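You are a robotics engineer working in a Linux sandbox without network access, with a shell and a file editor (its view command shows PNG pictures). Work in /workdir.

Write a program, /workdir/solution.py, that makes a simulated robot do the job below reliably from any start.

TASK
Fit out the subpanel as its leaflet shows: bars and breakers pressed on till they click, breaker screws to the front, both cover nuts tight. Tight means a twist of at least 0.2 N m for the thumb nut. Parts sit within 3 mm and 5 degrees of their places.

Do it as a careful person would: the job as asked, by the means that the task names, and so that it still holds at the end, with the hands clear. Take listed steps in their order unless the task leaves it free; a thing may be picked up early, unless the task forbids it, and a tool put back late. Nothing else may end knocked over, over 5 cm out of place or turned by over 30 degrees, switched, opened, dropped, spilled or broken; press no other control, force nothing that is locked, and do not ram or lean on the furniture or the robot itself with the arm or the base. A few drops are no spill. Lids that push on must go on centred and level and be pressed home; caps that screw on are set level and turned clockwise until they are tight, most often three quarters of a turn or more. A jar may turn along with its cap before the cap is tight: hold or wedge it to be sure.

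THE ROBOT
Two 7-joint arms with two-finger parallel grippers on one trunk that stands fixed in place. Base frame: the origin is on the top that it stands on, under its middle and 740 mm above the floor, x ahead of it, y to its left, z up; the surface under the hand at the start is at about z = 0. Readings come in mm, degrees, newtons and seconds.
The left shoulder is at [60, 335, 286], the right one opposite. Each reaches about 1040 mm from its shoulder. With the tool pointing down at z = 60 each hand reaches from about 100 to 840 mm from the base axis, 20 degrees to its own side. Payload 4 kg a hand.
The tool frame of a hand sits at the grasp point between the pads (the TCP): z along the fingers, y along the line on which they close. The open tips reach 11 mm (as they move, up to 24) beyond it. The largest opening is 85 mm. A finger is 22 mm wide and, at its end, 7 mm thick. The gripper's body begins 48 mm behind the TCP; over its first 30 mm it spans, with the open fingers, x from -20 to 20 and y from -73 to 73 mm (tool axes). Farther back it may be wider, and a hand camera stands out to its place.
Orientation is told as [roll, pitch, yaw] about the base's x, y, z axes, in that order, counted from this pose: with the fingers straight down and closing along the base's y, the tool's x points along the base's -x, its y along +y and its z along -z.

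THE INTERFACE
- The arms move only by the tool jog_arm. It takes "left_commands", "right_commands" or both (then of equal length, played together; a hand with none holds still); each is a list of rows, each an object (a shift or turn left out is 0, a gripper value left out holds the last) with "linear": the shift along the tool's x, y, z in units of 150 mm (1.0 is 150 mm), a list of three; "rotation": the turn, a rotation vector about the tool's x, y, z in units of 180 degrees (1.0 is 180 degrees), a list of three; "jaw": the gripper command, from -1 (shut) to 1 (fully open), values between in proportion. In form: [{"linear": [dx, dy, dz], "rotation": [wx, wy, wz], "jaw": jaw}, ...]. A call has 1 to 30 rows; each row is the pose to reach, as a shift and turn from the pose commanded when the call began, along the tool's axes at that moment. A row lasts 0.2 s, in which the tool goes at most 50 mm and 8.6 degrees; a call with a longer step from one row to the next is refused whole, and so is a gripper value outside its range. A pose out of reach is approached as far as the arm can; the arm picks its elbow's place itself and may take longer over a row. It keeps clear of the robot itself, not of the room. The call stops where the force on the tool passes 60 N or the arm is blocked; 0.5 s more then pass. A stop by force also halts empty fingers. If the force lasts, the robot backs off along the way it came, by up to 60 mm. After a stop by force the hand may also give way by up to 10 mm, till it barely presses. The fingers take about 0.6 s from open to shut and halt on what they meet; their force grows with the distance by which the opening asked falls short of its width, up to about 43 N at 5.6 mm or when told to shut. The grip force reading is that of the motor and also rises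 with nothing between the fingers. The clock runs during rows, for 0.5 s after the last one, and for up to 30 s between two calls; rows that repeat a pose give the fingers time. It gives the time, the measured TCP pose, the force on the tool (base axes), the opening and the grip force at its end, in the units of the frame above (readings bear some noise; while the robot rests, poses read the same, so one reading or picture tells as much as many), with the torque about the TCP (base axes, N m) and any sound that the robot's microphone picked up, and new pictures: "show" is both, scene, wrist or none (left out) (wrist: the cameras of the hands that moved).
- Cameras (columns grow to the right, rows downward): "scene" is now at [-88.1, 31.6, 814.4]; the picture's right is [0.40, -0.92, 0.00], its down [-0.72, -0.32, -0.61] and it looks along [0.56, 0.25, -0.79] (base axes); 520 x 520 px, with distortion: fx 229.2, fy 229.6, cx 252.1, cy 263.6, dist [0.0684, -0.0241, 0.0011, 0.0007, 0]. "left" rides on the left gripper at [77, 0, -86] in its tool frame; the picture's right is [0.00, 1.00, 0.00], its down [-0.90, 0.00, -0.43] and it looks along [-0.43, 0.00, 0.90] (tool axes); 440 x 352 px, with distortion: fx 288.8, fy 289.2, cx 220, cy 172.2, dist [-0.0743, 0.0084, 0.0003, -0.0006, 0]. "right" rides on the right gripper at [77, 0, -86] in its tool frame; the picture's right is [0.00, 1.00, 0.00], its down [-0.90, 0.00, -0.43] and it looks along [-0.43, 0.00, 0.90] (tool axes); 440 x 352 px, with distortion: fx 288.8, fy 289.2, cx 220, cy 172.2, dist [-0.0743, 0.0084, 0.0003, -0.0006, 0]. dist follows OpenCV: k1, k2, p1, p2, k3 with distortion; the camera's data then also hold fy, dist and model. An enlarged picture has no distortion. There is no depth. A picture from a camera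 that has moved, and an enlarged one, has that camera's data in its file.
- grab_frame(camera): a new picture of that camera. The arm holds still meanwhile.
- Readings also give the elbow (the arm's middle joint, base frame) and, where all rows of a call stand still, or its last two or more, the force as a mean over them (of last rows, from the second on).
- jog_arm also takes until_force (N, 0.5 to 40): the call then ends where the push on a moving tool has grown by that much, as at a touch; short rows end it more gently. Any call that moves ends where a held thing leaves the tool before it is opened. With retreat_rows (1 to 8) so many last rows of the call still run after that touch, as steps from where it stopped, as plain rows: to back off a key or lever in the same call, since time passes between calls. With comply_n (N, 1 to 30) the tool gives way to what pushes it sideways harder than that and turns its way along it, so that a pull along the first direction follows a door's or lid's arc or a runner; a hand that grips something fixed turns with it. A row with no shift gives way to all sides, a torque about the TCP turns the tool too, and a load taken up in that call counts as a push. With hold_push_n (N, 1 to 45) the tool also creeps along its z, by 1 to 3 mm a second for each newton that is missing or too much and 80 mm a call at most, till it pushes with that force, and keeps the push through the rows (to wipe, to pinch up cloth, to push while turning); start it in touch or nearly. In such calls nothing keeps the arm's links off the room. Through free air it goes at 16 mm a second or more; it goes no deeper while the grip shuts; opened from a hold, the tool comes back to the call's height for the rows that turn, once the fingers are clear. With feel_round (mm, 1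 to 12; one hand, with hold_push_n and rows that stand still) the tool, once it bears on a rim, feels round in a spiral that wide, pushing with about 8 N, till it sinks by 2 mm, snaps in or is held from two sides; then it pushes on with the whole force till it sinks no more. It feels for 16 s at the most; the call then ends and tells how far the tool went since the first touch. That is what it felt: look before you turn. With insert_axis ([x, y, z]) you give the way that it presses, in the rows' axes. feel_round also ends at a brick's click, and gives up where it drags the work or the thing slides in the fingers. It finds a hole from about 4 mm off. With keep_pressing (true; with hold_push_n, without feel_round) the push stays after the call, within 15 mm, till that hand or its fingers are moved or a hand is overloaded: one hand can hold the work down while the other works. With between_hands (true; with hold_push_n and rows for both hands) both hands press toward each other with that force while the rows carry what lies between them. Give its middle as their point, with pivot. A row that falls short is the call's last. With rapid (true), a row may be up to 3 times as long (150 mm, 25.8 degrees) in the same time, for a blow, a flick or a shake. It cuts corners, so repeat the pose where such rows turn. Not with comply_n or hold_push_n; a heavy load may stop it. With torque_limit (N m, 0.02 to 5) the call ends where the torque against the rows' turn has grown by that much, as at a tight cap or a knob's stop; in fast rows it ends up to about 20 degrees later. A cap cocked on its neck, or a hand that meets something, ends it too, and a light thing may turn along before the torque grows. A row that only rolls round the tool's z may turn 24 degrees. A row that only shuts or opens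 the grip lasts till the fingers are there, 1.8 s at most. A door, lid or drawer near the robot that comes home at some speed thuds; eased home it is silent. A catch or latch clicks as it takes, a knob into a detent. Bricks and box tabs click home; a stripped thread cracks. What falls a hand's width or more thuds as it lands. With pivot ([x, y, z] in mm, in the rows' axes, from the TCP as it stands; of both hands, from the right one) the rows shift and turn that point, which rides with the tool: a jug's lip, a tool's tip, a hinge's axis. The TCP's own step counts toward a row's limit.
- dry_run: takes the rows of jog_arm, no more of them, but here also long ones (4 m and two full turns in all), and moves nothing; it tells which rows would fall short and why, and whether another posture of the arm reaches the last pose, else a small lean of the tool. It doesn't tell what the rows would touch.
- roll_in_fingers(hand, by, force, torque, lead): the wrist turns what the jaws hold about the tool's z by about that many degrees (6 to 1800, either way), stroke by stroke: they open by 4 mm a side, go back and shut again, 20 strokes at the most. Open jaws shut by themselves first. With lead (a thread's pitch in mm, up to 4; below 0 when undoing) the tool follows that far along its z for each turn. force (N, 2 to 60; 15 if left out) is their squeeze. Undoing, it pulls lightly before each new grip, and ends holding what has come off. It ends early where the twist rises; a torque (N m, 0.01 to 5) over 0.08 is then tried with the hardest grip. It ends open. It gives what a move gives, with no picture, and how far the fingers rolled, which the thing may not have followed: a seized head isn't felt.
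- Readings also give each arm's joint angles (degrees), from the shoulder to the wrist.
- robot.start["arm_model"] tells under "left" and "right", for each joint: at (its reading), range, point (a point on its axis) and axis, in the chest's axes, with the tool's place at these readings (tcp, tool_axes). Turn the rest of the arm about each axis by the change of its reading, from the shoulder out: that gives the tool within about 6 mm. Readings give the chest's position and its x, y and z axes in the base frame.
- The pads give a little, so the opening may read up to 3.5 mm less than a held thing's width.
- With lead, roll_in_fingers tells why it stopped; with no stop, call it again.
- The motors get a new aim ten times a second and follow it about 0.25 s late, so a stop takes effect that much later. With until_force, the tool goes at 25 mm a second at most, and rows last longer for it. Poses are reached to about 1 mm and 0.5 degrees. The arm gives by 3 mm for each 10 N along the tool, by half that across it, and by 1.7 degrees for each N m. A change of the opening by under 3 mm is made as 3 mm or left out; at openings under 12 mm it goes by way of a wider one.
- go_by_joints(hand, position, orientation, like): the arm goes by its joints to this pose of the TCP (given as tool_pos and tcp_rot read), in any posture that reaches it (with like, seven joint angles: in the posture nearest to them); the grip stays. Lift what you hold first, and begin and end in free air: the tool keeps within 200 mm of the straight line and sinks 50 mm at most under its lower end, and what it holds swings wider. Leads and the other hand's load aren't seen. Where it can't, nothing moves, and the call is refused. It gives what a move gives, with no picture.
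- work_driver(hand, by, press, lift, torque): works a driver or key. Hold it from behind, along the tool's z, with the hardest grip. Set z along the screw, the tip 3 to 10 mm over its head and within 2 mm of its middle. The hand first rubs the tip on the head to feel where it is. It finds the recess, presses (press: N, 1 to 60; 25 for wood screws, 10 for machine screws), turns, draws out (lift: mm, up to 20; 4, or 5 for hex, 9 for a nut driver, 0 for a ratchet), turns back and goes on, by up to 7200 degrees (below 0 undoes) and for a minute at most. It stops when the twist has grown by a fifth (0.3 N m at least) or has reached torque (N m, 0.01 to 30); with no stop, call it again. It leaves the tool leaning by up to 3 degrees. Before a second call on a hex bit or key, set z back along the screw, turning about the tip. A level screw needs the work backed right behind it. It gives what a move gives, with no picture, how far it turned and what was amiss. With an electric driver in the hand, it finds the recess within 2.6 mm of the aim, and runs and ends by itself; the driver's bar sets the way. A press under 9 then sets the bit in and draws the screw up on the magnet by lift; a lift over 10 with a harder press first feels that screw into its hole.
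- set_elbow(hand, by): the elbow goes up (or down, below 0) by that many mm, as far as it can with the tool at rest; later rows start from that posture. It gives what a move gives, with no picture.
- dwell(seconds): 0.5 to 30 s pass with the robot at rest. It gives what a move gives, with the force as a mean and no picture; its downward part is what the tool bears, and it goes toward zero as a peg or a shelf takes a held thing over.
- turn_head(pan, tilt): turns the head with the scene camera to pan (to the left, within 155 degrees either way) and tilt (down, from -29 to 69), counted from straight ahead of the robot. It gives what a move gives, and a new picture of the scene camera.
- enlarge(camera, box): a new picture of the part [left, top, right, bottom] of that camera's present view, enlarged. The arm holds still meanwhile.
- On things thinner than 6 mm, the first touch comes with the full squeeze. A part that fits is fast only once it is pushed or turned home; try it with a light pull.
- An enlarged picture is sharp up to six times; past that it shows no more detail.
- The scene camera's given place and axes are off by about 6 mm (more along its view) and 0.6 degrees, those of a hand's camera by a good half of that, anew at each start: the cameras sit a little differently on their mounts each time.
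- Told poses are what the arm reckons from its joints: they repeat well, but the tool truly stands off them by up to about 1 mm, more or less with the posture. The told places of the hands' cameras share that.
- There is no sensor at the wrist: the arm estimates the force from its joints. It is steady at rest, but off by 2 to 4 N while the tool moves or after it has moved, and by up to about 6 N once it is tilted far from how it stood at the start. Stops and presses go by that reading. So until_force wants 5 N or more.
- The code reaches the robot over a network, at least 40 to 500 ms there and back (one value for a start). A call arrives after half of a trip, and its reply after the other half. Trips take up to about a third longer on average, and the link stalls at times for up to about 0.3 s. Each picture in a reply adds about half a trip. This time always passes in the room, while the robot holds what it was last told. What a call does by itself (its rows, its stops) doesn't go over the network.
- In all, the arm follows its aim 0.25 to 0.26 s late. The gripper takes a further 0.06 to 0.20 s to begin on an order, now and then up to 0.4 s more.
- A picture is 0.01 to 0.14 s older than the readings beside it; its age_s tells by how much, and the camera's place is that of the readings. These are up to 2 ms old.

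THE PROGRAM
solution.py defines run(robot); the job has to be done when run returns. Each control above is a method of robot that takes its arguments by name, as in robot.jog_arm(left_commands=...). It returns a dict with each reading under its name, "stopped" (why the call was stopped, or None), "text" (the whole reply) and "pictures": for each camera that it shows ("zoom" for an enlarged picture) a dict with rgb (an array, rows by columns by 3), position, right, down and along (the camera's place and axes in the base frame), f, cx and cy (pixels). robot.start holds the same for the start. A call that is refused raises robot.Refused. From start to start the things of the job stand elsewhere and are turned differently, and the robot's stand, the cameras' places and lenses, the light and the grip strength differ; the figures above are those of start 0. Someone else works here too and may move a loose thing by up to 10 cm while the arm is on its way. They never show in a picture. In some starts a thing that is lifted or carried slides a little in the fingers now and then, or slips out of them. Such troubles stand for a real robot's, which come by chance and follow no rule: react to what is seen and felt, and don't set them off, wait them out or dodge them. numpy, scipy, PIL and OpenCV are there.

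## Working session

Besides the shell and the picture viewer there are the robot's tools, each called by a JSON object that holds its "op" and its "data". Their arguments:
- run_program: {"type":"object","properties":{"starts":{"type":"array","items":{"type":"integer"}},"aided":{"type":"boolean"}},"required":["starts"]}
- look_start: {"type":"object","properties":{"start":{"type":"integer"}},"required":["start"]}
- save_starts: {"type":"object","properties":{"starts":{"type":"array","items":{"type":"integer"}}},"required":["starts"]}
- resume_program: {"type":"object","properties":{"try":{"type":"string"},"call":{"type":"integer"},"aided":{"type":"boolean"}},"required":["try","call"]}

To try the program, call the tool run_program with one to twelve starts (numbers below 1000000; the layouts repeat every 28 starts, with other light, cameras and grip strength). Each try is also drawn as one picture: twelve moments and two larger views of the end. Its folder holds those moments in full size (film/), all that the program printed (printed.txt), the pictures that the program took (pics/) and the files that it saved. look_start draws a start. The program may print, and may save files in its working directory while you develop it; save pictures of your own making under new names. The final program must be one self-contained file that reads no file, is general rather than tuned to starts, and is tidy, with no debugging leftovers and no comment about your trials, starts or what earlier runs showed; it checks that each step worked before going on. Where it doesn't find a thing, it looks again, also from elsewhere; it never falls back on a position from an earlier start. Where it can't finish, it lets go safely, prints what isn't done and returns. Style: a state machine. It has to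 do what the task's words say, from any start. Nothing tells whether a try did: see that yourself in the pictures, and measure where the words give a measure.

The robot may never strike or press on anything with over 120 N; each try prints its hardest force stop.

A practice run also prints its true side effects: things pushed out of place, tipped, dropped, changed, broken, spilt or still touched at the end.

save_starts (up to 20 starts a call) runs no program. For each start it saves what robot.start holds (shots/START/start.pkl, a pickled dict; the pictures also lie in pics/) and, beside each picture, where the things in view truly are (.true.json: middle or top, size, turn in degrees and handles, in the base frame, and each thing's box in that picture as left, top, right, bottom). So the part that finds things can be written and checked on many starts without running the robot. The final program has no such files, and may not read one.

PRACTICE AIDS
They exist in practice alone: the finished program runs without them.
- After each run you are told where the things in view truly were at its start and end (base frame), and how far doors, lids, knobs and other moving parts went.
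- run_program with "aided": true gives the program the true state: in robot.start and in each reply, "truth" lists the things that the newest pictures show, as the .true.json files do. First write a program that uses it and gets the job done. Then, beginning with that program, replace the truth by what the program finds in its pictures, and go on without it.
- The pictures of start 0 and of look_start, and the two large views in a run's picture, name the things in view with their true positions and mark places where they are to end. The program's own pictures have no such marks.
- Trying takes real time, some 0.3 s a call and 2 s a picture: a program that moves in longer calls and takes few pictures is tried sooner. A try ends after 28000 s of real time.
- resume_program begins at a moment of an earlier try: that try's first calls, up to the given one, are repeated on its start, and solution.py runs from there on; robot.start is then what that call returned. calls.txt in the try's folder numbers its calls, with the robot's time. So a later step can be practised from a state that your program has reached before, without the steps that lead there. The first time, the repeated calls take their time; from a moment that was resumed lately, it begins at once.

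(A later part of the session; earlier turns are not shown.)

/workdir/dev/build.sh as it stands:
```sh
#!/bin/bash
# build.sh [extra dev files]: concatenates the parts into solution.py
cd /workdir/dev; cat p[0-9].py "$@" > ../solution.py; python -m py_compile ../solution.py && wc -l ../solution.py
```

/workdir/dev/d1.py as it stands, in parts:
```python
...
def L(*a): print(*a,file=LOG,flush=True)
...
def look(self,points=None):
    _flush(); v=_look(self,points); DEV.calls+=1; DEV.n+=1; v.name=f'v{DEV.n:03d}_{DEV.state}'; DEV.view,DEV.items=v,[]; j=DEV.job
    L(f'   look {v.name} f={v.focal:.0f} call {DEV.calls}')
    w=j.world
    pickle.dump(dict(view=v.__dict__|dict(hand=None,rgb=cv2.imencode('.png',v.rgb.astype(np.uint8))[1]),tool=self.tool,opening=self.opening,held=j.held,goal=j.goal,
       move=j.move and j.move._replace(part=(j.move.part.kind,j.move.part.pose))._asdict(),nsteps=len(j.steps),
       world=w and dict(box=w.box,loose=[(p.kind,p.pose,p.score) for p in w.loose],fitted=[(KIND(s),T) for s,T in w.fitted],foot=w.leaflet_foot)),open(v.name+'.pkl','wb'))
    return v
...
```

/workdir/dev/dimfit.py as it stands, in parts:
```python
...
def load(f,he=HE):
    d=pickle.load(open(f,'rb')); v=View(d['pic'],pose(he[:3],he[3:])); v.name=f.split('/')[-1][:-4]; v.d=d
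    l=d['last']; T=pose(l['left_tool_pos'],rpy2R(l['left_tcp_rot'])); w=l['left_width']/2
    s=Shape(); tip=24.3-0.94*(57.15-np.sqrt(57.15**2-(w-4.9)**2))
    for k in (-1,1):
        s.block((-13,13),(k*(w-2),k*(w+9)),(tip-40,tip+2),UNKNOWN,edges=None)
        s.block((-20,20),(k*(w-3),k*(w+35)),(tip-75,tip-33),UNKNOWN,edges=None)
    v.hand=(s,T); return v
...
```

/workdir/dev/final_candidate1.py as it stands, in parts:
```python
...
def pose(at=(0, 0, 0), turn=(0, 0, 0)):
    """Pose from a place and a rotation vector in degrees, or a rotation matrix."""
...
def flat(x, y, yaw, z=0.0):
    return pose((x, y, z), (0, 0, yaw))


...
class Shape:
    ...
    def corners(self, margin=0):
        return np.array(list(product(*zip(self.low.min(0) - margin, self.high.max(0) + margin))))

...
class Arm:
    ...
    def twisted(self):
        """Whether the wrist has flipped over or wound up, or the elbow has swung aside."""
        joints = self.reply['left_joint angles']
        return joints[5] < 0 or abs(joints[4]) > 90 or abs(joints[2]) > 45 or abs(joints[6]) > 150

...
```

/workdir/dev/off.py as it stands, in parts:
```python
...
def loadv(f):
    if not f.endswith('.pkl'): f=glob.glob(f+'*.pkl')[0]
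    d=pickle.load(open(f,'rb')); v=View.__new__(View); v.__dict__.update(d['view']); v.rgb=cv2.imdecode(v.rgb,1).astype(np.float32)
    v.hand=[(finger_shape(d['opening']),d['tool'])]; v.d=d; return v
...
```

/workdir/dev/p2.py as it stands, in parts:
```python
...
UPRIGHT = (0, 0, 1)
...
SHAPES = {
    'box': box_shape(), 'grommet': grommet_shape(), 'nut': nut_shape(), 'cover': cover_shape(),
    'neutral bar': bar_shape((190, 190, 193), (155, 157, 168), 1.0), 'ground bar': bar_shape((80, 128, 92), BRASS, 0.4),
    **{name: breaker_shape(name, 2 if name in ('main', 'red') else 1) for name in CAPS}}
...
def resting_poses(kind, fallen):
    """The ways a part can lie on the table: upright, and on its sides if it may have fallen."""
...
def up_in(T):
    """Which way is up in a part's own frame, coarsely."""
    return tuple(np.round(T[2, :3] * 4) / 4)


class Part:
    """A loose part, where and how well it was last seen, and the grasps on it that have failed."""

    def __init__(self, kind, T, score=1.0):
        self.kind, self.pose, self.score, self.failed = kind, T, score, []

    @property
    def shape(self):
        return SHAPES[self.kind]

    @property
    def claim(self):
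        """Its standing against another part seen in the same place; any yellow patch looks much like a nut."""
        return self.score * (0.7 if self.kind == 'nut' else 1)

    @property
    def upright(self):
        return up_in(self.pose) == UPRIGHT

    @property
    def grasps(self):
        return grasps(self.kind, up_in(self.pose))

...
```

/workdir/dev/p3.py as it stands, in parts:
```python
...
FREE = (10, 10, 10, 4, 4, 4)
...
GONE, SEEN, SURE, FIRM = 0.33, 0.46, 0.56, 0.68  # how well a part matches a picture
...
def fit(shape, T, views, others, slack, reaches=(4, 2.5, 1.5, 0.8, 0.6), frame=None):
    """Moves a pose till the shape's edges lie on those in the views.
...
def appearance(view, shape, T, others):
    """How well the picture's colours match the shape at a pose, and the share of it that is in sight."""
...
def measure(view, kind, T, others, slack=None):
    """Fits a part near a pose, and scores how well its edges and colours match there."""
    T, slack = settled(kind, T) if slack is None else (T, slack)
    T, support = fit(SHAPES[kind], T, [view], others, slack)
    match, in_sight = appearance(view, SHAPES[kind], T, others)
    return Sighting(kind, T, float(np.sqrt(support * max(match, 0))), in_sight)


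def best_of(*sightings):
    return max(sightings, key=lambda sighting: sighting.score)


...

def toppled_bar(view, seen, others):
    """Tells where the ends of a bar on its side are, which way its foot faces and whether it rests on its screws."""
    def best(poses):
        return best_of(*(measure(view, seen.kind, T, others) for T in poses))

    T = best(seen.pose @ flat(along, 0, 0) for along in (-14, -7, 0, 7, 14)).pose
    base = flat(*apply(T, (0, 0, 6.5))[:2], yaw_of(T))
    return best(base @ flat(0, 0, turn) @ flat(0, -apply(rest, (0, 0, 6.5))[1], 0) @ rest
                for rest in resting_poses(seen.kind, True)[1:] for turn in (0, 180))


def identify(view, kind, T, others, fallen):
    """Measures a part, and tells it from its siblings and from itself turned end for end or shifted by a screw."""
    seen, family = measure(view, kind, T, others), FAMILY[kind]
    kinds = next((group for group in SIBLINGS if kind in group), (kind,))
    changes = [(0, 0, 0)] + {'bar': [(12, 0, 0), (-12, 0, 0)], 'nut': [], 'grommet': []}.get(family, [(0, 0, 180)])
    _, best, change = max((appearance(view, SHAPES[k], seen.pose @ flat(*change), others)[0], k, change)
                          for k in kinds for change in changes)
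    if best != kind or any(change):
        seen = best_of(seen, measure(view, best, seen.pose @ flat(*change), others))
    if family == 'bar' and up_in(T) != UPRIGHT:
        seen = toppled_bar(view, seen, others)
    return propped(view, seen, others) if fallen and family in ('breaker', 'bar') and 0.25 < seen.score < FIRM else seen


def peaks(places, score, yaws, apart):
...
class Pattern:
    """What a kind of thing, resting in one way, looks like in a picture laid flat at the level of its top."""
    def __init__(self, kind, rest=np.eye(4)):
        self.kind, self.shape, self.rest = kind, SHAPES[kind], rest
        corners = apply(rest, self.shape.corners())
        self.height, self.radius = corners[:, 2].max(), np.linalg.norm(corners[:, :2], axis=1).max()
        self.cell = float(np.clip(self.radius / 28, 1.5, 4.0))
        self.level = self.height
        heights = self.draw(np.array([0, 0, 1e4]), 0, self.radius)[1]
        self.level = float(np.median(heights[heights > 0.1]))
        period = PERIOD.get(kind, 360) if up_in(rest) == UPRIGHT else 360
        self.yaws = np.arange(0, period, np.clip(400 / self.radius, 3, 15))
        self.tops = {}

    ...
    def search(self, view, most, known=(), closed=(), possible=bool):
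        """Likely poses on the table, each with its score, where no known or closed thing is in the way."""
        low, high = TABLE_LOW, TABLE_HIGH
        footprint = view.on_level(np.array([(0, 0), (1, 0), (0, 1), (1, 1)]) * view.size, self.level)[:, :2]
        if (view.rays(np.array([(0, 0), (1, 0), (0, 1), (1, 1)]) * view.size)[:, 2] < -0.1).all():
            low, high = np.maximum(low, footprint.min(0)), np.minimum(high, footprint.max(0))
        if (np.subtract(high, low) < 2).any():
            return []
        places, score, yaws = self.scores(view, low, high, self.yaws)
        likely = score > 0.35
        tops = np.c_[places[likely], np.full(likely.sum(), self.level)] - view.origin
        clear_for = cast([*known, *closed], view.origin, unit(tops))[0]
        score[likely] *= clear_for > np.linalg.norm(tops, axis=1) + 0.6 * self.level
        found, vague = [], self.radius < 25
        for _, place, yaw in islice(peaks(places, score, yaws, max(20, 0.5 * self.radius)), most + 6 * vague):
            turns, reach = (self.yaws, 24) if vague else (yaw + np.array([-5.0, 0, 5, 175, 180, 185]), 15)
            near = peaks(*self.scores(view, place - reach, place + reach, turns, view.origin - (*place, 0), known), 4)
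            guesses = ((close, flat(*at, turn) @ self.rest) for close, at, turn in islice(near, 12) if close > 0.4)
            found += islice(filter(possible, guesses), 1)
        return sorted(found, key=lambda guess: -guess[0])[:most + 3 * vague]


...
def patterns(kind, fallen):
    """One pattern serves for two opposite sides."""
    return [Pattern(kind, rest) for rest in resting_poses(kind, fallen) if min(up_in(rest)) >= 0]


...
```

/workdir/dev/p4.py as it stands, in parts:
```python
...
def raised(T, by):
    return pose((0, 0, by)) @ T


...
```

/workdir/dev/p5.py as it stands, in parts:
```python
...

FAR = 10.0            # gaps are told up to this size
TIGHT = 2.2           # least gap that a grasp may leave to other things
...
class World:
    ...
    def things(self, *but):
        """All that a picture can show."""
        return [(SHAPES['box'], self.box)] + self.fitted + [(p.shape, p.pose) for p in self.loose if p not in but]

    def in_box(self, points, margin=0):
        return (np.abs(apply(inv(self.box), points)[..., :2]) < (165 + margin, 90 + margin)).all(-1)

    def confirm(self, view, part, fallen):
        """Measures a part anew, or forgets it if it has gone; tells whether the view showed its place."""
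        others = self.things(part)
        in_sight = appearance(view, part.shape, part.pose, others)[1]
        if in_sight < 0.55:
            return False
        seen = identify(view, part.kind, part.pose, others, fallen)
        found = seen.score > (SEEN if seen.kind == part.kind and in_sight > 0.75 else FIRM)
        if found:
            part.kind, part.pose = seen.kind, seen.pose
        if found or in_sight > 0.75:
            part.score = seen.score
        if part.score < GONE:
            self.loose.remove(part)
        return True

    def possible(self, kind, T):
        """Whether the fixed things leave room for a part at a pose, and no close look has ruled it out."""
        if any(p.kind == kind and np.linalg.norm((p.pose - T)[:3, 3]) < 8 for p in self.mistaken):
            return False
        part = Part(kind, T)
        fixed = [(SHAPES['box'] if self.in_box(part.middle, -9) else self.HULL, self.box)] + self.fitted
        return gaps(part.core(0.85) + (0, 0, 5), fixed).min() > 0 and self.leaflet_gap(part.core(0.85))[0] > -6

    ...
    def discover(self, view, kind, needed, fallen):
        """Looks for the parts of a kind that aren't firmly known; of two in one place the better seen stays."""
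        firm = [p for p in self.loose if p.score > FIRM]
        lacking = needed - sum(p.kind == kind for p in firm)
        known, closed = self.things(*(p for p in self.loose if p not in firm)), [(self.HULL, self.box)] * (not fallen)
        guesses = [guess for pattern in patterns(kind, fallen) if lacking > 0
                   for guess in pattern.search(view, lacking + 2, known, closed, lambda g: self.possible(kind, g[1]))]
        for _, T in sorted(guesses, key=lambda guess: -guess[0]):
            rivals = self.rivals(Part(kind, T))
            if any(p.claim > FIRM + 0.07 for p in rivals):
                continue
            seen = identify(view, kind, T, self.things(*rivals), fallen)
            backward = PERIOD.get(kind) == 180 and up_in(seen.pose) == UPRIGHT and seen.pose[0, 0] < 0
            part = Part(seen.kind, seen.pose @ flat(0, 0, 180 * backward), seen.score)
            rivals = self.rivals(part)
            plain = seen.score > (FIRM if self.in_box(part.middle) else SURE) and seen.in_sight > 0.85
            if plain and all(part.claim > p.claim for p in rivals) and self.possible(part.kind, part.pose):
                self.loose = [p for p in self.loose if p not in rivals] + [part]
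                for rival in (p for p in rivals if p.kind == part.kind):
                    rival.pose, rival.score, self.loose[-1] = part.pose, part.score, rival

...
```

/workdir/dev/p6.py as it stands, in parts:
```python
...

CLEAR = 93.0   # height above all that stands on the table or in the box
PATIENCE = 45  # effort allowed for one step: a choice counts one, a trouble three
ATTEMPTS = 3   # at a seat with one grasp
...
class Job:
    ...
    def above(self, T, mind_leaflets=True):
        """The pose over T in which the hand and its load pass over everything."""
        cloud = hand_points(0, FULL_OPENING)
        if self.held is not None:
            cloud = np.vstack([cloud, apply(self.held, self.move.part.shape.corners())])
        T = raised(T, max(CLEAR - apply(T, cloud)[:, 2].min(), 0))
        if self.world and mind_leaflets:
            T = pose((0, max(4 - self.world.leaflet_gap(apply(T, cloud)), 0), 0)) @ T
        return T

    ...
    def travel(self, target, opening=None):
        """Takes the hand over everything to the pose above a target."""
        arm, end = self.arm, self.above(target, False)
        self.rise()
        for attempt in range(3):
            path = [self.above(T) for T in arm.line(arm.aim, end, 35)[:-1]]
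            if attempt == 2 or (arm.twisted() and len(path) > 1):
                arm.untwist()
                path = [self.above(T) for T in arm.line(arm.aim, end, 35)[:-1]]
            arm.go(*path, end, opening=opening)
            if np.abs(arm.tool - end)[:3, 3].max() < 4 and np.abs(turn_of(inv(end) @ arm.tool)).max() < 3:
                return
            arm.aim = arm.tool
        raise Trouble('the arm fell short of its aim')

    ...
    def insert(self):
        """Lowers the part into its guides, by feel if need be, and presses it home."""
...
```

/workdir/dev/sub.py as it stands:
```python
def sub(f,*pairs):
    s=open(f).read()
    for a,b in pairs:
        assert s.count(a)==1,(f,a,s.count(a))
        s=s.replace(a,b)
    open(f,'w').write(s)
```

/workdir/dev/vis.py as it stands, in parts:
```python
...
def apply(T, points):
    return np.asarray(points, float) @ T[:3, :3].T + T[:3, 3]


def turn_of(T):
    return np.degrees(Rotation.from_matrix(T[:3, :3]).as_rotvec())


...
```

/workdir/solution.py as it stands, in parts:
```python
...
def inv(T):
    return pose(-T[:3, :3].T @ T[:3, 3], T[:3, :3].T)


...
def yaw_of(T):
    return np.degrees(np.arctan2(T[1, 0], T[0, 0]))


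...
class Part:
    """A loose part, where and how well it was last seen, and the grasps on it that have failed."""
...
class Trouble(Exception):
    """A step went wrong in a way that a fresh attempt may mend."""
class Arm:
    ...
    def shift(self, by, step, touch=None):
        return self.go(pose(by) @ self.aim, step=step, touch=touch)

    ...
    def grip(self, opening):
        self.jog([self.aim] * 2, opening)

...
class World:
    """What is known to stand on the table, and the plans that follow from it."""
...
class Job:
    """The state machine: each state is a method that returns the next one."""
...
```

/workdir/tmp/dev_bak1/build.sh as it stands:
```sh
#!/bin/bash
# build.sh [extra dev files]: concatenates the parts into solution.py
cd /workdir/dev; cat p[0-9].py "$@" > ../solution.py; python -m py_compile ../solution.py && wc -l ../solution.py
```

```bash
cd /workdir/dev
python - <<'E'
from sub import sub
sub('p6.py',
('''        """Takes the hand over everything to the pose above a target."""''',
 '''        """Takes the hand over everything to the pose above a target; a load stays low unless the arm gets stuck."""'''),
("if attempt == 2 or (arm.twisted() and len(path) > 1):","if attempt == 2 or (arm.twisted() and len(path) > 1 and self.held is None):"))
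sub('p2.py',
("""    @property
    def upright(self):
        return up_in(self.pose) == UPRIGHT

    @property
    def grasps(self):
        return grasps(self.kind, up_in(self.pose))
""","""    @property
    def upright(self):
        \"\"\"The cover's knob can be taken even where it lies aslant.\"\"\"
        return up_in(self.pose) == UPRIGHT or self.kind == 'cover'

    @property
    def grasps(self):
        return grasps(self.kind, UPRIGHT if self.upright else up_in(self.pose))
"""))
sub('p3.py',
("""def toppled_bar(view, seen, others):
""","""def perched(view, kind, T, others):
    \"\"\"Measures a plate that may lean on something or lie on it, at any slant.\"\"\"
    slants = product((-20, -10, 0, 10, 20), repeat=2)
    guesses = sorted((T @ pose(turn=(*slant, 0)) @ flat(0, 0, turn) for slant in slants for turn in (0, 180)),
                     key=lambda guess: -appearance(view, SHAPES[kind], guess, others)[0])
    fits = (fit(SHAPES[kind], guess, [view], others, 3 * np.array(FREE), (20, 14, 10, 7, 4))[0] for guess in guesses[:4])
    return best_of(*(measure(view, kind, T, others) for T in fits))


def toppled_bar(view, seen, others):
"""),
("""        seen = toppled_bar(view, seen, others)
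""","""        seen = toppled_bar(view, seen, others)
    if family == 'cover' and fallen and seen.score < FIRM:
        seen = best_of(seen, perched(view, kind, T, others))
"""),
("""        self.level = float(np.median(heights[heights > 0.1]))
""","""        self.level = float(np.median(heights[heights > 0.1]))
        self.thickness = self.level - max(corners[:, 2].min(), 0)
"""),
("np.linalg.norm(tops, axis=1) + 0.6 * self.level","np.linalg.norm(tops, axis=1) + 0.6 * self.thickness"),
('''    """One pattern serves for two opposite sides."""
    return [Pattern(kind, rest) for rest in resting_poses(kind, fallen) if min(up_in(rest)) >= 0]
''','''    """One pattern serves for two opposite sides. A fallen cover may lean on the box or lie on it."""
    perches = [pose((0, 0, z)) for z in (40, 80) if fallen and kind == 'cover']
    return [Pattern(kind, rest) for rest in resting_poses(kind, fallen) + perches if min(up_in(rest)) >= 0]
'''))
E
grep -n "cover #18" ../runs/028_start3/log.txt | head -4; awk '/^choose \[cover/{f=1} f' ../runs/028_start3/log.txt | head -8 | cut -c1-170; ls ../runs/028_start3 | grep -n "v09[6-9]"; sed -n 80,110p d1.py | cut -c1-220
```

```text
873:choose [cover #18] t=873 effort=0
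875:inspect [cover #18] t=873 effort=1
880:choose [cover #18] t=878 effort=1
882:grasp [cover #18] t=878 effort=2
choose [cover #18] t=873 effort=0
     plan fit cover [264.6 273.2   0.1] yaw 84 w 22/36 spin 84 lean [34.9 -3.7] to [550.8 214.8]
inspect [cover #18] t=873 effort=1
   484 t=878 jog_17 p=[235.9 267.6 118.7] s=83 l=[35. -4.] e=[ 0.  -0.  -0.4] F=[-1.6 -3.8  2.5] w=85.1 g=0.0 j=[92, 31, 47, 136, 7, 45, -134]  
   look v098_inspect f=267 call 485
     confirm cover [264.6 273.2] -> cover score 0.90 sight 0.63 moved [ 0.9 -0.3 -0.4][-0.1  0.2  0.1] True 
     take_in v098_inspect 0.1s fallen=False new [] gone [] missing {}
choose [cover #18] t=878 effort=1
196:v096_carry.jpg
197:v096_carry.pkl
198:v097_align.jpg
199:v097_align.pkl
200:v098_inspect.jpg
201:v098_inspect.pkl
202:v099_grasp.jpg
203:v099_grasp.pkl
        return r
    g.__name__=name; setattr(Job,name,g)
for _n in 'prepare find_box survey search choose inspect grasp stroke carry set_down align insert release tighten verify recover give_up finish'.split(): _wrap(_n)
def run(robot):
    t=_time.time(); DEV.calls=2
    try: Job(robot).run()
    finally: _flush(); print(f'robot time {DEV.t:.0f} real {_time.time()-t:.0f} cpu {_time.process_time():.0f} views {DEV.n} calls {DEV.calls}')
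```

```bash
cd /workdir/dev; cat > mk5.py <<'E'
import sys,pickle,numpy as np
d=pickle.load(open(sys.argv[1],'rb')); w=d['world']; v=d['view']
mount=np.linalg.inv(v['told'])@v['pose']
A=lambda a:'np.array('+repr(np.round(a,5).tolist())+')'
open('d5.py','w').write(f'''

# ================================================================ development: resumed before the cover, forced cover drops
FRACTIONS={sys.argv[2]}
def prepare(self):
    DEV.job=self; self.arm.mount={A(mount)}; w=self.world=World({A(w['box'])}); w.leaflet_foot={A(w['foot'])}
    w.loose=[{','.join(f"Part({k!r},{A(T)},{s})" for k,T,s in w['loose'])}]
    while self.steps[0][0]!='cover': k,seat=self.steps.pop(0); w.fitted.append((SHAPES[k],w.box@seat))
    DEV.home=next(p.pose for p in w.loose if p.kind=='cover'); self.arm.look()
    return self.choose
Job.prepare=prepare
_carry=Job.carry
def carry(self):
    m,arm=self.move,self.arm
    if m.part.kind=='cover' and FRACTIONS:
        f=FRACTIONS.pop(0); DEV.state='carry'; arm.shift((0,0,2),2); a,b=DEV.home,m.goal
        self.travel(flat(*(a+f*(b-a))[:2,3]+(0,8),yaw_of(a)*(1-f))@inv(self.held))
        arm.grip(m.width+12); arm.grip(m.width+12); self.effort=0
        L(f'FORCED DROP cover at {{f}}'); print(f'[drop {{f}} call {{DEV.calls}} view {{DEV.n}}]',end=' ')
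        raise Trouble('forced')
    return _carry(self)
carry.__name__='carry'; Job.carry=carry
_step_done=Job.step_done
def step_done(self):
    r=_step_done(self); return self.finish
Job.step_done=step_done
''')
E
python mk5.py ../runs/028_start3/v098_inspect.pkl "[0.95,0.75,0.55,0.4,0.25]"; ./build.sh d1.py d5.py; sed -n 481,485p ../runs/028_start3/calls.txt
```

```text
1907 ../solution.py
481 870.7 s jog_arm
482 872.0 s jog_arm
483 873.4 s jog_arm
484 878.1 s jog_arm
485 878.4 s enlarge
```

{"op": "resume_program", "data": {"try": "028_start3", "call": 483}}

```text
start 3: the program ran to its end; ended at 1326 s after 210 calls; force stops 0; side effects: none; picture: runs/035_start3/film.png
truly, at the start (base frame, mm): cable grommet middle [669.0, 432.0, 14.0], turned 162.0 degrees; cable grommet middle [602.0, 409.0, 14.0], turned -171.0 degrees; cable grommet middle [546.0, 427.0, 14.0], turned 170.0 degrees; subpanel cover middle [264.0, 274.0, 12.0], turned -97.0 degrees; neutral bar middle [462.0, 345.0, 12.0], turned -161.0 degrees; ground bar middle [612.0, 334.0, 12.0], turned 174.0 degrees; main breaker middle [760.0, 103.0, 34.0], turned -180.0 degrees; red double breaker middle [843.0, 387.0, 34.0], turned 166.0 degrees; yellow breaker middle [882.0, 276.0, 34.0], turned -180.0 degrees; yellow breaker middle [769.0, 367.0, 34.0], turned 154.0 degrees; white breaker middle [972.0, 122.0, 34.0], turned 165.0 degrees; blue breaker middle [772.0, 213.0, 34.0], turned 169.0 degrees; white breaker middle [921.0, 362.0, 34.0], turned -176.0 degrees; yellow breaker middle [828.0, 153.0, 34.0], turned 161.0 degrees; blue breaker middle [972.0, 257.0, 34.0], turned 166.0 degrees; blue breaker middle [894.0, 105.0, 34.0], turned -167.0 degrees
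truly, at the end (base frame, mm): cable grommet middle [440.0, 303.0, 42.0], turned -180.0 degrees; cable grommet middle [550.0, 303.0, 42.0], turned -180.0 degrees; subpanel cover middle [537.0, 228.0, 87.0], turned -177.0 degrees; neutral bar middle [615.0, 268.0, 34.0], turned -180.0 degrees; ground bar middle [485.0, 268.0, 34.0], turned -180.0 degrees; main breaker middle [664.0, 193.0, 48.0], turned 180.0 degrees; red double breaker middle [626.0, 193.0, 48.0], turned 180.0 degrees; yellow breaker middle [502.0, 193.0, 48.0], turned -180.0 degrees; yellow breaker middle [598.0, 193.0, 48.0], turned 180.0 degrees; white breaker middle [522.0, 193.0, 48.0], turned -180.0 degrees; blue breaker middle [541.0, 193.0, 48.0], turned -180.0 degrees; white breaker middle [560.0, 193.0, 48.0], turned -180.0 degrees; yellow breaker middle [579.0, 193.0, 48.0], turned 180.0 degrees; blue breaker middle [464.0, 193.0, 48.0], turned -180.0 degrees; blue breaker middle [483.0, 193.0, 48.0], turned 180.0 degrees; yellow breaker middle [445.0, 193.0, 48.0], turned 180.0 degrees
[drop 0.95 call 14 view 3] Trouble in carry: forced
[step 18 call 79 view 24] Trouble in choose: no cover was found that can be grasped
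[step 18 call 144 view 45] Trouble in choose: no cover was found that can be grasped
[step 18 call 209 view 66] Trouble in choose: no cover was found that can be grasped
Not done: cover, nut, nut
robot time 1326 real 391 cpu 131 views 66 calls 210
```

```bash
cd /workdir; grep -n "take_in\|FORCED" runs/035_start3/log.txt | head -8 | cut -c1-200; python - <<'E'
import cv2,numpy as np,glob
f=sorted(glob.glob('/workdir/runs/035_start3/v0*_search.jpg'))[:6]
cv2.imwrite('/workdir/tmp/c.png',np.vstack([np.hstack([cv2.resize(cv2.imread(p),(330,264)) for p in f[k:k+3]]) for k in (0,3)]))
print(f[0],f[-1])
E
sed -n 1,25p dev/off.py | cut -c1-200
```

```text
8:     take_in v002_inspect 0.1s fallen=False new [] gone [] missing {}
22:FORCED DROP cover at 0.95
30:     take_in v004_search 4.9s fallen=True new [] gone [] missing {'cover': 1}
34:     take_in v005_search 3.0s fallen=True new [] gone [] missing {'cover': 1}
38:     take_in v006_search 1.5s fallen=True new [] gone [] missing {'cover': 1}
42:     take_in v007_search 2.1s fallen=True new [] gone [] missing {'cover': 1}
46:     take_in v008_search 1.2s fallen=True new [] gone [] missing {'cover': 1}
50:     take_in v009_search 1.5s fallen=True new [] gone [] missing {'cover': 1}
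/workdir/runs/035_start3/v004_search.jpg /workdir/runs/035_start3/v009_search.jpg
import pickle,glob,sys,time,json
for _f in sorted(glob.glob('/workdir/dev/p[0-9].py')): exec(compile(open(_f).read(),_f,'exec'))
from lib import rpy2R
def hand_of(l):
    T=pose(l['left_tool_pos'],rpy2R(l['left_tcp_rot'])); w=l['left_width']/2
    s=Shape(); tip=24.3-0.94*(57.15-np.sqrt(57.15**2-(w-4.9)**2))
    for k in (-1,1):
        s.block((-13,13),(k*(w-2),k*(w+9)),(tip-40,tip+2),UNKNOWN,edges=None)
        s.block((-20,20),(k*(w-3),k*(w+35)),(tip-75,tip-33),UNKNOWN,edges=None)
    return [(s,T)]
def load(f,mount=np.eye(4)):
    d=pickle.load(open(f,'rb')); v=View(d['pic'],mount,hand_of(d['last'])); v.d=d; return v
def overlay(v,items,k=2):
    im=cv2.resize(v.rgb.clip(0,255).astype(np.uint8),None,fx=k,fy=k,interpolation=cv2.INTER_CUBIC)
    for shape,T in items:
        e=Edges(v,shape,T,[o for o in items if o[1] is not T]+v.hand)
        if len(e.points)<2: continue
        e.find(T,0.8)
        for p,w,m in zip(v.project(apply(T,e.points)),e.weight,e.misses(T)):
            c=(0,255,0) if (w>0 and abs(m)<0.45) else (255,0,0) if w>0 else (255,0,255)
            cv2.circle(im,tuple(np.int32(((p+.5)*k-.5)*8)),8,c,-1,cv2.LINE_AA,3)
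    return im[...,::-1].copy()
np.set_printoptions(suppress=True,linewidth=160,precision=2)
def loadv(f):
    if not f.endswith('.pkl'): f=glob.glob(f+'*.pkl')[0]
```

View /workdir/tmp/c.png

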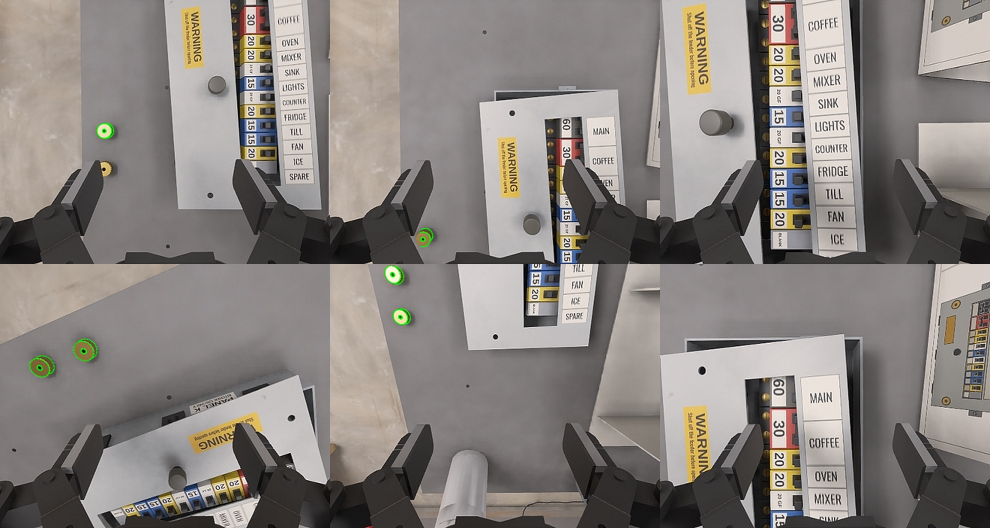

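```bash
cd /workdir/dev; sed -n 25,40p off.py | cut -c1-220; cat > t40.py <<'E'
from off import *
import sys
for n in sys.argv[2:]:
    v=loadv(f'/workdir/runs/{sys.argv[1]}/v{int(n):03d}'); v=v[0] if isinstance(v,tuple) else v
    d=pickle.load(open(glob.glob(f'/workdir/runs/{sys.argv[1]}/v{int(n):03d}*.pkl')[0],'rb'))['world']
    w=World(d['box']); w.fitted=[(SHAPES[k],T) for k,T in d['fitted']]; w.loose=[Part(*p) for p in d['loose'] if p[0]!='cover']; w.leaflet_foot=d['foot']
    t=time.time()
    for p in patterns('cover',True):
        for s,T in p.search(v,3,w.things(),[],lambda g:w.possible('cover',g[1])):
            r=identify(v,'cover',T,w.things(),True)
            print(n,f'lev {p.level:.0f} s {s:.2f}',T[:3,3].round(),round(yaw_of(T)),'->',r.pose[:3,3].round(1),turn_of(r.pose).round(1),f'score {r.score:.2f} sight {r.in_sight:.2f}',w.possible('cover',r.pose))
    print(n,f'{time.time()-t:.1f}s')
E
python t40.py 035_start3 4 5 6 7 9
```

```text
    if not f.endswith('.pkl'): f=glob.glob(f+'*.pkl')[0]
    d=pickle.load(open(f,'rb')); v=View.__new__(View); v.__dict__.update(d['view']); v.rgb=cv2.imdecode(v.rgb,1).astype(np.float32)
    v.hand=[(finger_shape(d['opening']),d['tool'])]; v.d=d; return v
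def world_of(v):
    d=v.d['world']; w=World(d['box']); w.loose=[Part(*a) for a in d['loose']]; w.fitted=[(SHAPES[k],T) for k,T in d['fitted']]; w.leaflet_foot=d['foot']; return w
4 lev 82 s 0.43 [532. 226.  80.] 6 -> [538.3 226.4  75.3] [-9.5  0.3  3.8] score 0.83 sight 0.74 True
4 5.6s
5 lev 82 s 0.43 [540. 226.  80.] 3 -> [538.1 225.2  75.2] [-9.3  0.2  3.8] score 0.82 sight 0.55 True
5 lev 82 s 0.41 [684. 342.  80.] 180 -> [675.4 326.6  30.1] [   1.2  -62.9 -164.6] score 0.37 sight 0.77 False
5 3.5s
6 1.7s
7 2.4s
9 1.9s
```

```bash
cd /workdir/dev; python - <<'E'
from sub import sub
sub('p3.py',
("""        found, vague = [], self.radius < 25
""","""        found, vague, known = [], self.radius < 25, known if self.thickness == self.level else ()
"""))
sub('p5.py',
("""        if in_sight < 0.55:
            return False
""","""        if in_sight < (0.4 if part.kind == 'cover' else 0.55):
            return False
"""),
("""            plain = seen.score > (FIRM if self.in_box(part.middle) else SURE) and seen.in_sight > 0.85
""","""            plain = seen.score > (FIRM if self.in_box(part.middle) else SURE) and seen.in_sight > 0.85
            plain |= fallen and kind == 'cover' and seen.score > FIRM and seen.in_sight > 0.5
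"""),
("""    def in_box(self, points, margin=0):
""","""    def ceiling(self):
        \"\"\"The height at which the hand passes over everything, also where parts lie on top of others.\"\"\"
        return max([CLEAR] + [apply(p.pose, p.shape.corners())[:, 2].max() + 10 for p in self.loose])

    def in_box(self, points, margin=0):
"""),
("""FAR = 10.0            # gaps""","""CLEAR = 93.0          # height above all that stands on the table or in the box
FAR = 10.0            # gaps"""))
sub('p6.py',
("""CLEAR = 93.0   # height above all that stands on the table or in the box
""",""),
("""        T = raised(T, max(CLEAR - apply(T, cloud)[:, 2].min(), 0))
""","""        T = raised(T, max((self.world.ceiling() if self.world else CLEAR) - apply(T, cloud)[:, 2].min(), 0))
"""))
E
python - <<'E'
import sys; sys.path.insert(0,'/workdir/dev')
from off import *
for k in SHAPES: print(k,[(round(p.level,1),round(p.thickness,1)) for p in patterns(k,True)])
E
python t40.py 035_start3 4 5 6 7 9 10 11 12
```

```text
4 lev 82 s 0.54 [536. 226.  80.] 6 -> [538.3 226.4  75.3] [-9.5  0.3  3.8] score 0.84 sight 0.74 True
4 lev 82 s 0.46 [660. 354.  80.] -170 -> [679.7 324.8  23.9] [   5.   -68.2 -163.2] score 0.51 sight 0.32 False
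4 6.1s
5 lev 82 s 0.53 [540. 226.  80.] 3 -> [538.1 225.2  75.2] [-9.3  0.2  3.8] score 0.82 sight 0.55 True
5 lev 82 s 0.49 [680. 342.  80.] 180 -> [674.8 344.6  67.7] [   2.5   -3.  -176.2] score 0.26 sight 0.88 True
5 3.8s
6 2.0s
7 lev 42 s 0.41 [534. 483.  40.] 180 -> [532.2 484.4  59.5] [   7.2   18.2 -176.7] score 0.21 sight 0.24 True
7 3.4s
9 2.0s
10 1.8s
11 1.9s
12 lev 82 s 0.60 [532. 236.  80.] 2 -> [537.7 229.2  77.3] [-4.6  0.1  4. ] score 0.85 sight 0.24 True
12 lev 82 s 0.41 [656. 364.  80.] -164 -> [670.  337.5  85.5] [  13.    28.5 -167.9] score 0.30 sight 0.29 False
12 3.8sTraceback (most recent call last):
  File "<stdin>", line 3, in <module>
  File "/workdir/dev/p3.py", line 251, in patterns
    return [Pattern(kind, rest) for rest in resting_poses(kind, fallen) + perches if min(up_in(rest)) >= 0]
                                            ~~~~~~~~~~~~~^^^^^^^^^^^^^^
  File "/workdir/dev/p2.py", line 128, in resting_poses
    turns = [pose(turn=turn) for turn in sides[FAMILY[kind]] * fallen]
                                         ~~~~~^^^^^^^^^^^^^^
KeyError: 'box'
```

```bash
cd /workdir/dev; python - <<'E'
from sub import sub
sub('p3.py',
("""        self.thickness = self.level - max(corners[:, 2].min(), 0)
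""","""        self.lift = max(corners[:, 2].min(), 0)
"""),
("0.6 * self.thickness","0.6 * (self.level - self.lift)"),
("known if self.thickness == self.level else ()","known if self.lift < 1 else ()"))
E
python - <<'E'
import sys; sys.path.insert(0,'/workdir/dev')
from off import *
print({k:[round(float(p.lift),1) for p in patterns(k,True)] for k in SHAPES if k!='box'})
E
./build.sh d1.py d5.py
```

```text
{'grommet': [0.0, 0.0, 0.0], 'nut': [0.0, 0.0, 0.0], 'cover': [0.0, 40.0, 80.0], 'neutral bar': [0.0, 0.0], 'ground bar': [0.0, 0.0], 'main': [0.0, 0.0, 0.0], 'red': [0.0, 0.0, 0.0], 'yellow': [0.0, 0.0, 0.0], 'white': [0.0, 0.0, 0.0], 'blue': [0.0, 0.0, 0.0], 'blank': [0.0, 0.0, 0.0]}
1912 ../solution.py
```

{"op": "resume_program", "data": {"try": "028_start3", "call": 483}}

```text
start 3: the program ran to its end; ended at 1379 s after 238 calls; force stops 0; side effects: subpanel cover on the floor; picture: runs/036_start3/film.png
truly, at the start (base frame, mm): cable grommet middle [669.0, 432.0, 14.0], turned 162.0 degrees; cable grommet middle [602.0, 409.0, 14.0], turned -171.0 degrees; cable grommet middle [546.0, 427.0, 14.0], turned 170.0 degrees; subpanel cover middle [264.0, 274.0, 12.0], turned -97.0 degrees; neutral bar middle [462.0, 345.0, 12.0], turned -161.0 degrees; ground bar middle [612.0, 334.0, 12.0], turned 174.0 degrees; main breaker middle [760.0, 103.0, 34.0], turned -180.0 degrees; red double breaker middle [843.0, 387.0, 34.0], turned 166.0 degrees; yellow breaker middle [882.0, 276.0, 34.0], turned -180.0 degrees; yellow breaker middle [769.0, 367.0, 34.0], turned 154.0 degrees; white breaker middle [972.0, 122.0, 34.0], turned 165.0 degrees; blue breaker middle [772.0, 213.0, 34.0], turned 169.0 degrees; white breaker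 middle [921.0, 362.0, 34.0], turned -176.0 degrees; yellow breaker middle [828.0, 153.0, 34.0], turned 161.0 degrees; blue breaker middle [972.0, 257.0, 34.0], turned 166.0 degrees; blue breaker middle [894.0, 105.0, 34.0], turned -167.0 degrees
truly, at the end (base frame, mm): cable grommet middle [440.0, 303.0, 42.0], turned -180.0 degrees; cable grommet middle [550.0, 303.0, 42.0], turned 180.0 degrees; cable grommet middle [660.0, 303.0, 42.0], turned -180.0 degrees; subpanel cover middle [94.0, 805.0, -732.0], turned 171.0 degrees; neutral bar middle [615.0, 268.0, 34.0], turned -180.0 degrees; ground bar middle [485.0, 268.0, 34.0], turned -180.0 degrees; main breaker middle [664.0, 193.0, 48.0], turned 180.0 degrees; red double breaker middle [626.0, 193.0, 48.0], turned 180.0 degrees; yellow breaker middle [502.0, 193.0, 48.0], turned -180.0 degrees; yellow breaker middle [598.0, 193.0, 48.0], turned 180.0 degrees; white breaker middle [522.0, 193.0, 48.0], turned -180.0 degrees; blue breaker middle [541.0, 193.0, 48.0], turned -180.0 degrees; white breaker middle [560.0, 193.0, 48.0], turned -180.0 degrees; yellow breaker middle [579.0, 193.0, 48.0], turned 180.0 degrees; blue breaker middle [464.0, 193.0, 48.0], turned -180.0 degrees; blue breaker middle [483.0, 193.0, 48.0], turned 180.0 degrees
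[drop 0.95 call 14 view 3] Trouble in carry: forced
[drop 0.75 call 30 view 6] Trouble in carry: forced
[drop 0.55 call 44 view 9] Trouble in carry: forced
[step 18 call 107 view 30] Trouble in choose: no cover was found that can be grasped
[step 18 call 172 view 51] Trouble in choose: no cover was found that can be grasped
[step 18 call 237 view 72] Trouble in choose: no cover was found that can be grasped
Not done: cover, nut, nut
robot time 1379 real 462 cpu 143 views 72 calls 238
```

```bash
cd /workdir; sed -n 16,100p runs/036_start3/log.txt | grep -v "^ *[0-9]* t=.* dwel\|^choose\|^search\|^recover\|look v" | cut -c1-150 | sed -n 1,52p
```

```text
   9 t=889 jog_2 p=[236.7 268.1  38. ] s=84 l=[35. -4.] e=[ 0.5 -0.3  0.2] F=[-2.4 -2.9  2.8] w=21.6 g=44.0 j=[83, 45, 37, 138, -2, 28, -131]  
   10 t=890 jog_3 p=[236.8 268.   38.5] s=84 l=[34. -4.] e=[ 0.6 -0.4 -1.3] F=[-2.4 -3.1 -1.4] w=21.6 g=43.8 j=[83, 45, 37, 138, -1, 28, -131]  
   11 t=892 jog_6 p=[236.7 268.8 131.8] s=84 l=[34. -4.] e=[0.5 0.4 0.2] F=[-2.2 -2.7 -2. ] w=21.1 g=44.1 j=[93, 28, 49, 136, 8, 48, -133]  
   12 t=896 jog_17 p=[525.9 251.5 130.7] s=4 l=[  3. -35.] e=[ 0.5 -0.7 -0.2] F=[-2.3 -1.9 -2.4] w=21.1 g=43.0 j=[49, 28, 42, 132, 43, -10, -64]  
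   13 t=898 jog_2 p=[525.5 251.9 130.9] s=4 l=[  3. -35.] e=[ 0.1 -0.3 -0. ] F=[-2.2 -1.3  2.1] w=33.6 g=0.0 j=[49, 28, 42, 132, 42, -11, -64]  
   14 t=899 jog_2 p=[525.5 251.9 130.9] s=4 l=[  3. -35.] e=[ 0.1 -0.3 -0. ] F=[-2.2 -1.4  2.1] w=33.6 g=0.0 j=[49, 28, 42, 132, 42, -11, -64]  
FORCED DROP cover at 0.95
   15 t=902 jog_11 p=[782.1 335.7 369.3] s=0 l=[ -0. -45.] e=[ 2.1  0.7 -0.7] F=[-3.1 -1.2  1.3] w=33.6 g=0.0 j=[-3, 28, -4, 74, 2, 33, -1]  
   16 t=903 go_b p=[780.1 334.8 369.8] s=0 l=[  0. -45.] e=[ 0.1 -0.2 -0.2] F=[-2.4 -1.   2.6] w=33.6 g=0.0 j=[-1, 28, -1, 75, 0, 32, 0]  
   17 t=906 jog_12 p=[448.2 321.7 229.6] s=0 l=[ -0. -25.] e=[-0.4  1.   0.5] F=[-1.8 -1.9  1. ] w=84.8 g=0.0 j=[0, 2, -1, 127, 1, 26, -2]  
     take_in v004_search 7.9s fallen=True new ['cover [539. 228.  75.] 3 up1.0 s0.84'] gone [] missing {}
     plan fit cover [539.5 228.   75.1] yaw 3 w 22/36 spin 4 lean [-9.2 -5. ] to [550.8 214.8]
inspect [cover #18] t=908 effort=4
   20 t=918 jog_5 p=[536.  261.4 157.6] s=3 l=[-9. -5.] e=[-0.6 -0.1  0.1] F=[-1.1 -1.5  0.1] w=84.8 g=0.0 j=[-1, 29, -4, 99, -10, 48, 0]  
     confirm cover [539.5 228. ] -> cover score 0.80 sight 0.58 moved [-0.8 -0.1 -0.3][-0.1  0.1  0. ] True 
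     take_in v005_inspect 0.2s fallen=True new [] gone [] missing {}
     plan fit cover [538.7 227.8  74.8] yaw 3 w 22/36 spin 4 lean [-9.3 -5. ] to [550.8 214.8]
grasp [cover #18] t=918 effort=5
   22 t=920 jog_2 p=[535.8 261.7 158. ] s=3 l=[-9. -5.] e=[-0.1  0.2  0.3] F=[-1.2 -1.6  0.1] w=35.2 g=0.1 j=[-1, 29, -4, 99, -10, 47, 0]  
   23 t=923 jog_12T p=[535.1 261.5 107.2] s=3 l=[-9. -5.] e=[-0.8  0.   0.9] F=[-0.5 -2.5  0. ] w=35.2 g=0.0 j=[-1, 34, -5, 102, -10, 39, 2]  
     measure cover score 0.75 sight 0.34 moved [ 0.  -0.1  0.1][-0.2 -0.1 -0. ]
   25 t=925 jog_2 p=[535.1 261.6 107.2] s=3 l=[-9. -5.] e=[-0.8  0.1  0.9] F=[-0.6 -2.1  0. ] w=21.6 g=43.7 j=[-1, 34, -5, 102, -10, 39, 2]  
   26 t=927 jog_3 p=[534.9 261.6 107.7] s=3 l=[-9. -5.] e=[-1.   0.1 -0.6] F=[-0.8 -2.6 -3.7] w=21.6 g=44.3 j=[-1, 34, -5, 102, -10, 40, 1]  
   27 t=928 jog_3 p=[535.5 262.2 142.1] s=3 l=[-9. -5.] e=[-0.4  0.7  0.4] F=[-1.6 -2.7 -3.6] w=21.6 g=44.3 j=[-1, 30, -4, 100, -10, 45, 0]  
   28 t=930 jog_5 p=[466.9 263.1 131.5] s=21 l=[ 2. -4.] e=[-0.4  0.3  1. ] F=[-1.5 -1.4 -2.7] w=21.6 g=43.2 j=[17, 24, 8, 112, -1, 40, -30]  
   29 t=932 jog_2 p=[467.3 263.1 131.8] s=21 l=[ 2. -4.] e=[-0.   0.3  1.3] F=[-2.2 -2.2  0.9] w=33.6 g=0.1 j=[17, 25, 8, 112, -1, 40, -30]  
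   30 t=933 jog_2 p=[467.3 263.1 131.7] s=21 l=[ 2. -4.] e=[-0.   0.3  1.2] F=[-2.2 -2.2  1. ] w=33.6 g=0.1 j=[17, 25, 8, 112, -1, 40, -30]  
FORCED DROP cover at 0.75
   31 t=935 jog_7 p=[448.3 321.  228.8] s=-0 l=[ -0. -25.] e=[-0.3  0.3 -0.3] F=[-1.1 -2.6  1.8] w=85.1 g=0.1 j=[7, 2, 6, 127, 1, 26, -2]  
     take_in v007_search 3.9s fallen=True new ['cover [479. 248.  71.] 21 up1.0 s0.81'] gone [] missing {}
     plan fit cover [479.3 248.3  70.6] yaw 21 w 22/36 spin 22 lean [-10.   -3.7] to [550.8 214.8]
inspect [cover #18] t=936 effort=4
   34 t=943 jog_7 p=[467.7 281.2 168.7] s=22 l=[-10.  -4.] e=[-0.6  0.3 -0.2] F=[-1.3 -1.7  0.8] w=84.8 g=0.0 j=[4, 21, 6, 110, -17, 47, -8]  
     confirm cover [479.3 248.3] -> cover score 0.81 sight 0.61 moved [-0.3  0.1 -0.2][-0.   0.1  0. ] True 
     take_in v008_inspect 0.2s fallen=True new [] gone [] missing {}
     plan fit cover [479.  248.3  70.4] yaw 21 w 22/36 spin 22 lean [-10.1  -3.6] to [550.8 214.8]
grasp [cover #18] t=943 effort=5
   36 t=945 jog_2 p=[467.5 281.1 168.8] s=22 l=[-10.  -3.] e=[-0.5  0.2 -0.2] F=[-1.  -1.8  0.5] w=35.2 g=0.1 j=[3, 21, 6, 110, -17, 48, -8]  
   37 t=949 jog_15T p=[468.  281.1 101.4] s=22 l=[-10.  -3.] e=[ 0.   0.2 -0.2] F=[-0.9 -2.1  1.3] w=35.2 g=0.1 j=[1, 28, 4, 115, -21, 36, -3]  
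     measure cover score 0.78 sight 0.33 moved [-0.3  0.2  0.3][-0.1 -0.1 -0. ]
   39 t=951 jog_2 p=[467.8 281.3 101.2] s=22 l=[-10.  -3.] e=[-0.2  0.4 -0.4] F=[-1.  -1.3  1.2] w=21.6 g=43.5 j=[1, 28, 4, 115, -21, 36, -3]  
   40 t=952 jog_3 p=[467.7 281.2 101.9] s=22 l=[-10.  -3.] e=[-0.3  0.3 -1.7] F=[-0.2 -1.7 -2.5] w=21.6 g=42.8 j=[2, 28, 4, 114, -21, 36, -4]  
   41 t=954 jog_4 p=[467.5 281.2 155.1] s=22 l=[-10.  -3.] e=[-0.5  0.3  0.1] F=[ 0.4 -1.4 -4.6] w=21.6 g=43.4 j=[4, 22, 6, 111, -18, 45, -8]  
   42 t=956 jog_5 p=[404.2 270.5 129.9] s=37 l=[ 2. -4.] e=[-0.  -0.1  0.3] F=[-0.6 -2.5 -2.1] w=21.6 g=43.7 j=[25, 19, 16, 123, -4, 35, -44]  
   43 t=957 jog_2 p=[404.3 270.5 129.8] s=37 l=[ 2. -4.] e=[ 0.1 -0.1  0.2] F=[-0.6 -2.2  1.3] w=33.9 g=0.1 j=[25, 19, 16, 123, -4, 35, -44]  
   44 t=958 jog_2 p=[404.3 270.5 129.8] s=37 l=[ 2. -4.] e=[ 0.1 -0.1  0.2] F=[-0.8 -2.2  1.3] w=33.9 g=0.0 j=[25, 19, 16, 123, -4, 35, -44]  heard: t
FORCED DROP cover at 0.55
   45 t=960 jog_7 p=[362.3 261.  293. ] s=-0 l=[0. 0.] e=[-0.5  0.2 -0.1] F=[-1.3 -3.4  0.9] w=85.1 g=0.1 j=[23, 2, 11, 108, 0, 71, -12]  heard: thud
     confirm nut [412.6 426.5] -> nut score 0.04 sight 1.00 moved [-1.2  0.2  0. ][-0.  0. -0.] False REMOVED
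     take_in v010_search 5.0s fallen=True new ['nut [392. 443.  -0.] 0 up1.0 s0.79'] gone ['nut [413. 426.  -0.] -0 up1.0 s0.04'] missing {'cover': 1}
   48 t=969 jog_5 p=[448.9 320.8 229.1] s=-0 l=[  0. -25.] e=[0.3 0.1 0. ] F=[-2.1 -2.3  1.4] w=85.1 g=0.0 j=[17, 2, 15, 127, 1, 27, -2]  
     take_in v011_search 2.0s fallen=True new [] gone [] missing {'cover': 1}
```

```bash
cd /workdir/dev; python mk5.py ../runs/028_start3/v098_inspect.pkl "[0.25,0.4,0.65,0.5]"; ./build.sh d1.py d5.py
```

```text
1912 ../solution.py
```

{"op": "resume_program", "data": {"try": "028_start3", "call": 483}}

```text
start 3: the program ran to its end; ended at 1404 s after 211 calls; force stops 0; side effects: none; picture: runs/037_start3/film.png
truly, at the start (base frame, mm): cable grommet middle [669.0, 432.0, 14.0], turned 162.0 degrees; cable grommet middle [602.0, 409.0, 14.0], turned -171.0 degrees; cable grommet middle [546.0, 427.0, 14.0], turned 170.0 degrees; subpanel cover middle [264.0, 274.0, 12.0], turned -97.0 degrees; neutral bar middle [462.0, 345.0, 12.0], turned -161.0 degrees; ground bar middle [612.0, 334.0, 12.0], turned 174.0 degrees; main breaker middle [760.0, 103.0, 34.0], turned -180.0 degrees; red double breaker middle [843.0, 387.0, 34.0], turned 166.0 degrees; yellow breaker middle [882.0, 276.0, 34.0], turned -180.0 degrees; yellow breaker middle [769.0, 367.0, 34.0], turned 154.0 degrees; white breaker middle [972.0, 122.0, 34.0], turned 165.0 degrees; blue breaker middle [772.0, 213.0, 34.0], turned 169.0 degrees; white breaker middle [921.0, 362.0, 34.0], turned -176.0 degrees; yellow breaker middle [828.0, 153.0, 34.0], turned 161.0 degrees; blue breaker middle [972.0, 257.0, 34.0], turned 166.0 degrees; blue breaker middle [894.0, 105.0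, 34.0], turned -167.0 degrees
truly, at the end (base frame, mm): cable grommet middle [440.0, 303.0, 42.0], turned -180.0 degrees; cable grommet middle [550.0, 303.0, 42.0], turned -180.0 degrees; cable grommet middle [660.0, 303.0, 42.0], turned -180.0 degrees; subpanel cover middle [325.0, 274.0, 49.0], turned -117.0 degrees; neutral bar middle [615.0, 268.0, 34.0], turned -180.0 degrees; ground bar middle [485.0, 268.0, 34.0], turned -180.0 degrees; main breaker middle [664.0, 193.0, 48.0], turned 180.0 degrees; red double breaker middle [626.0, 193.0, 48.0], turned 180.0 degrees; yellow breaker middle [502.0, 193.0, 48.0], turned -180.0 degrees; yellow breaker middle [598.0, 193.0, 48.0], turned 180.0 degrees; white breaker middle [522.0, 193.0, 48.0], turned -180.0 degrees; blue breaker middle [541.0, 193.0, 48.0], turned -180.0 degrees; white breaker middle [560.0, 193.0, 48.0], turned -180.0 degrees; yellow breaker middle [579.0, 193.0, 48.0], turned 180.0 degrees; blue breaker middle [464.0, 193.0, 48.0], turned -180.0 degrees; blue breaker middle [483.0, 193.0, 48.0], turned 180.0 degrees
[drop 0.25 call 15 view 3] Trouble in carry: forced
[step 18 call 80 view 24] Trouble in choose: no cover was found that can be grasped
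[step 18 call 145 view 45] Trouble in choose: no cover was found that can be grasped
[step 18 call 210 view 66] Trouble in choose: no cover was found that can be grasped
Not done: cover, nut, nut
robot time 1404 real 484 cpu 210 views 66 calls 211
```

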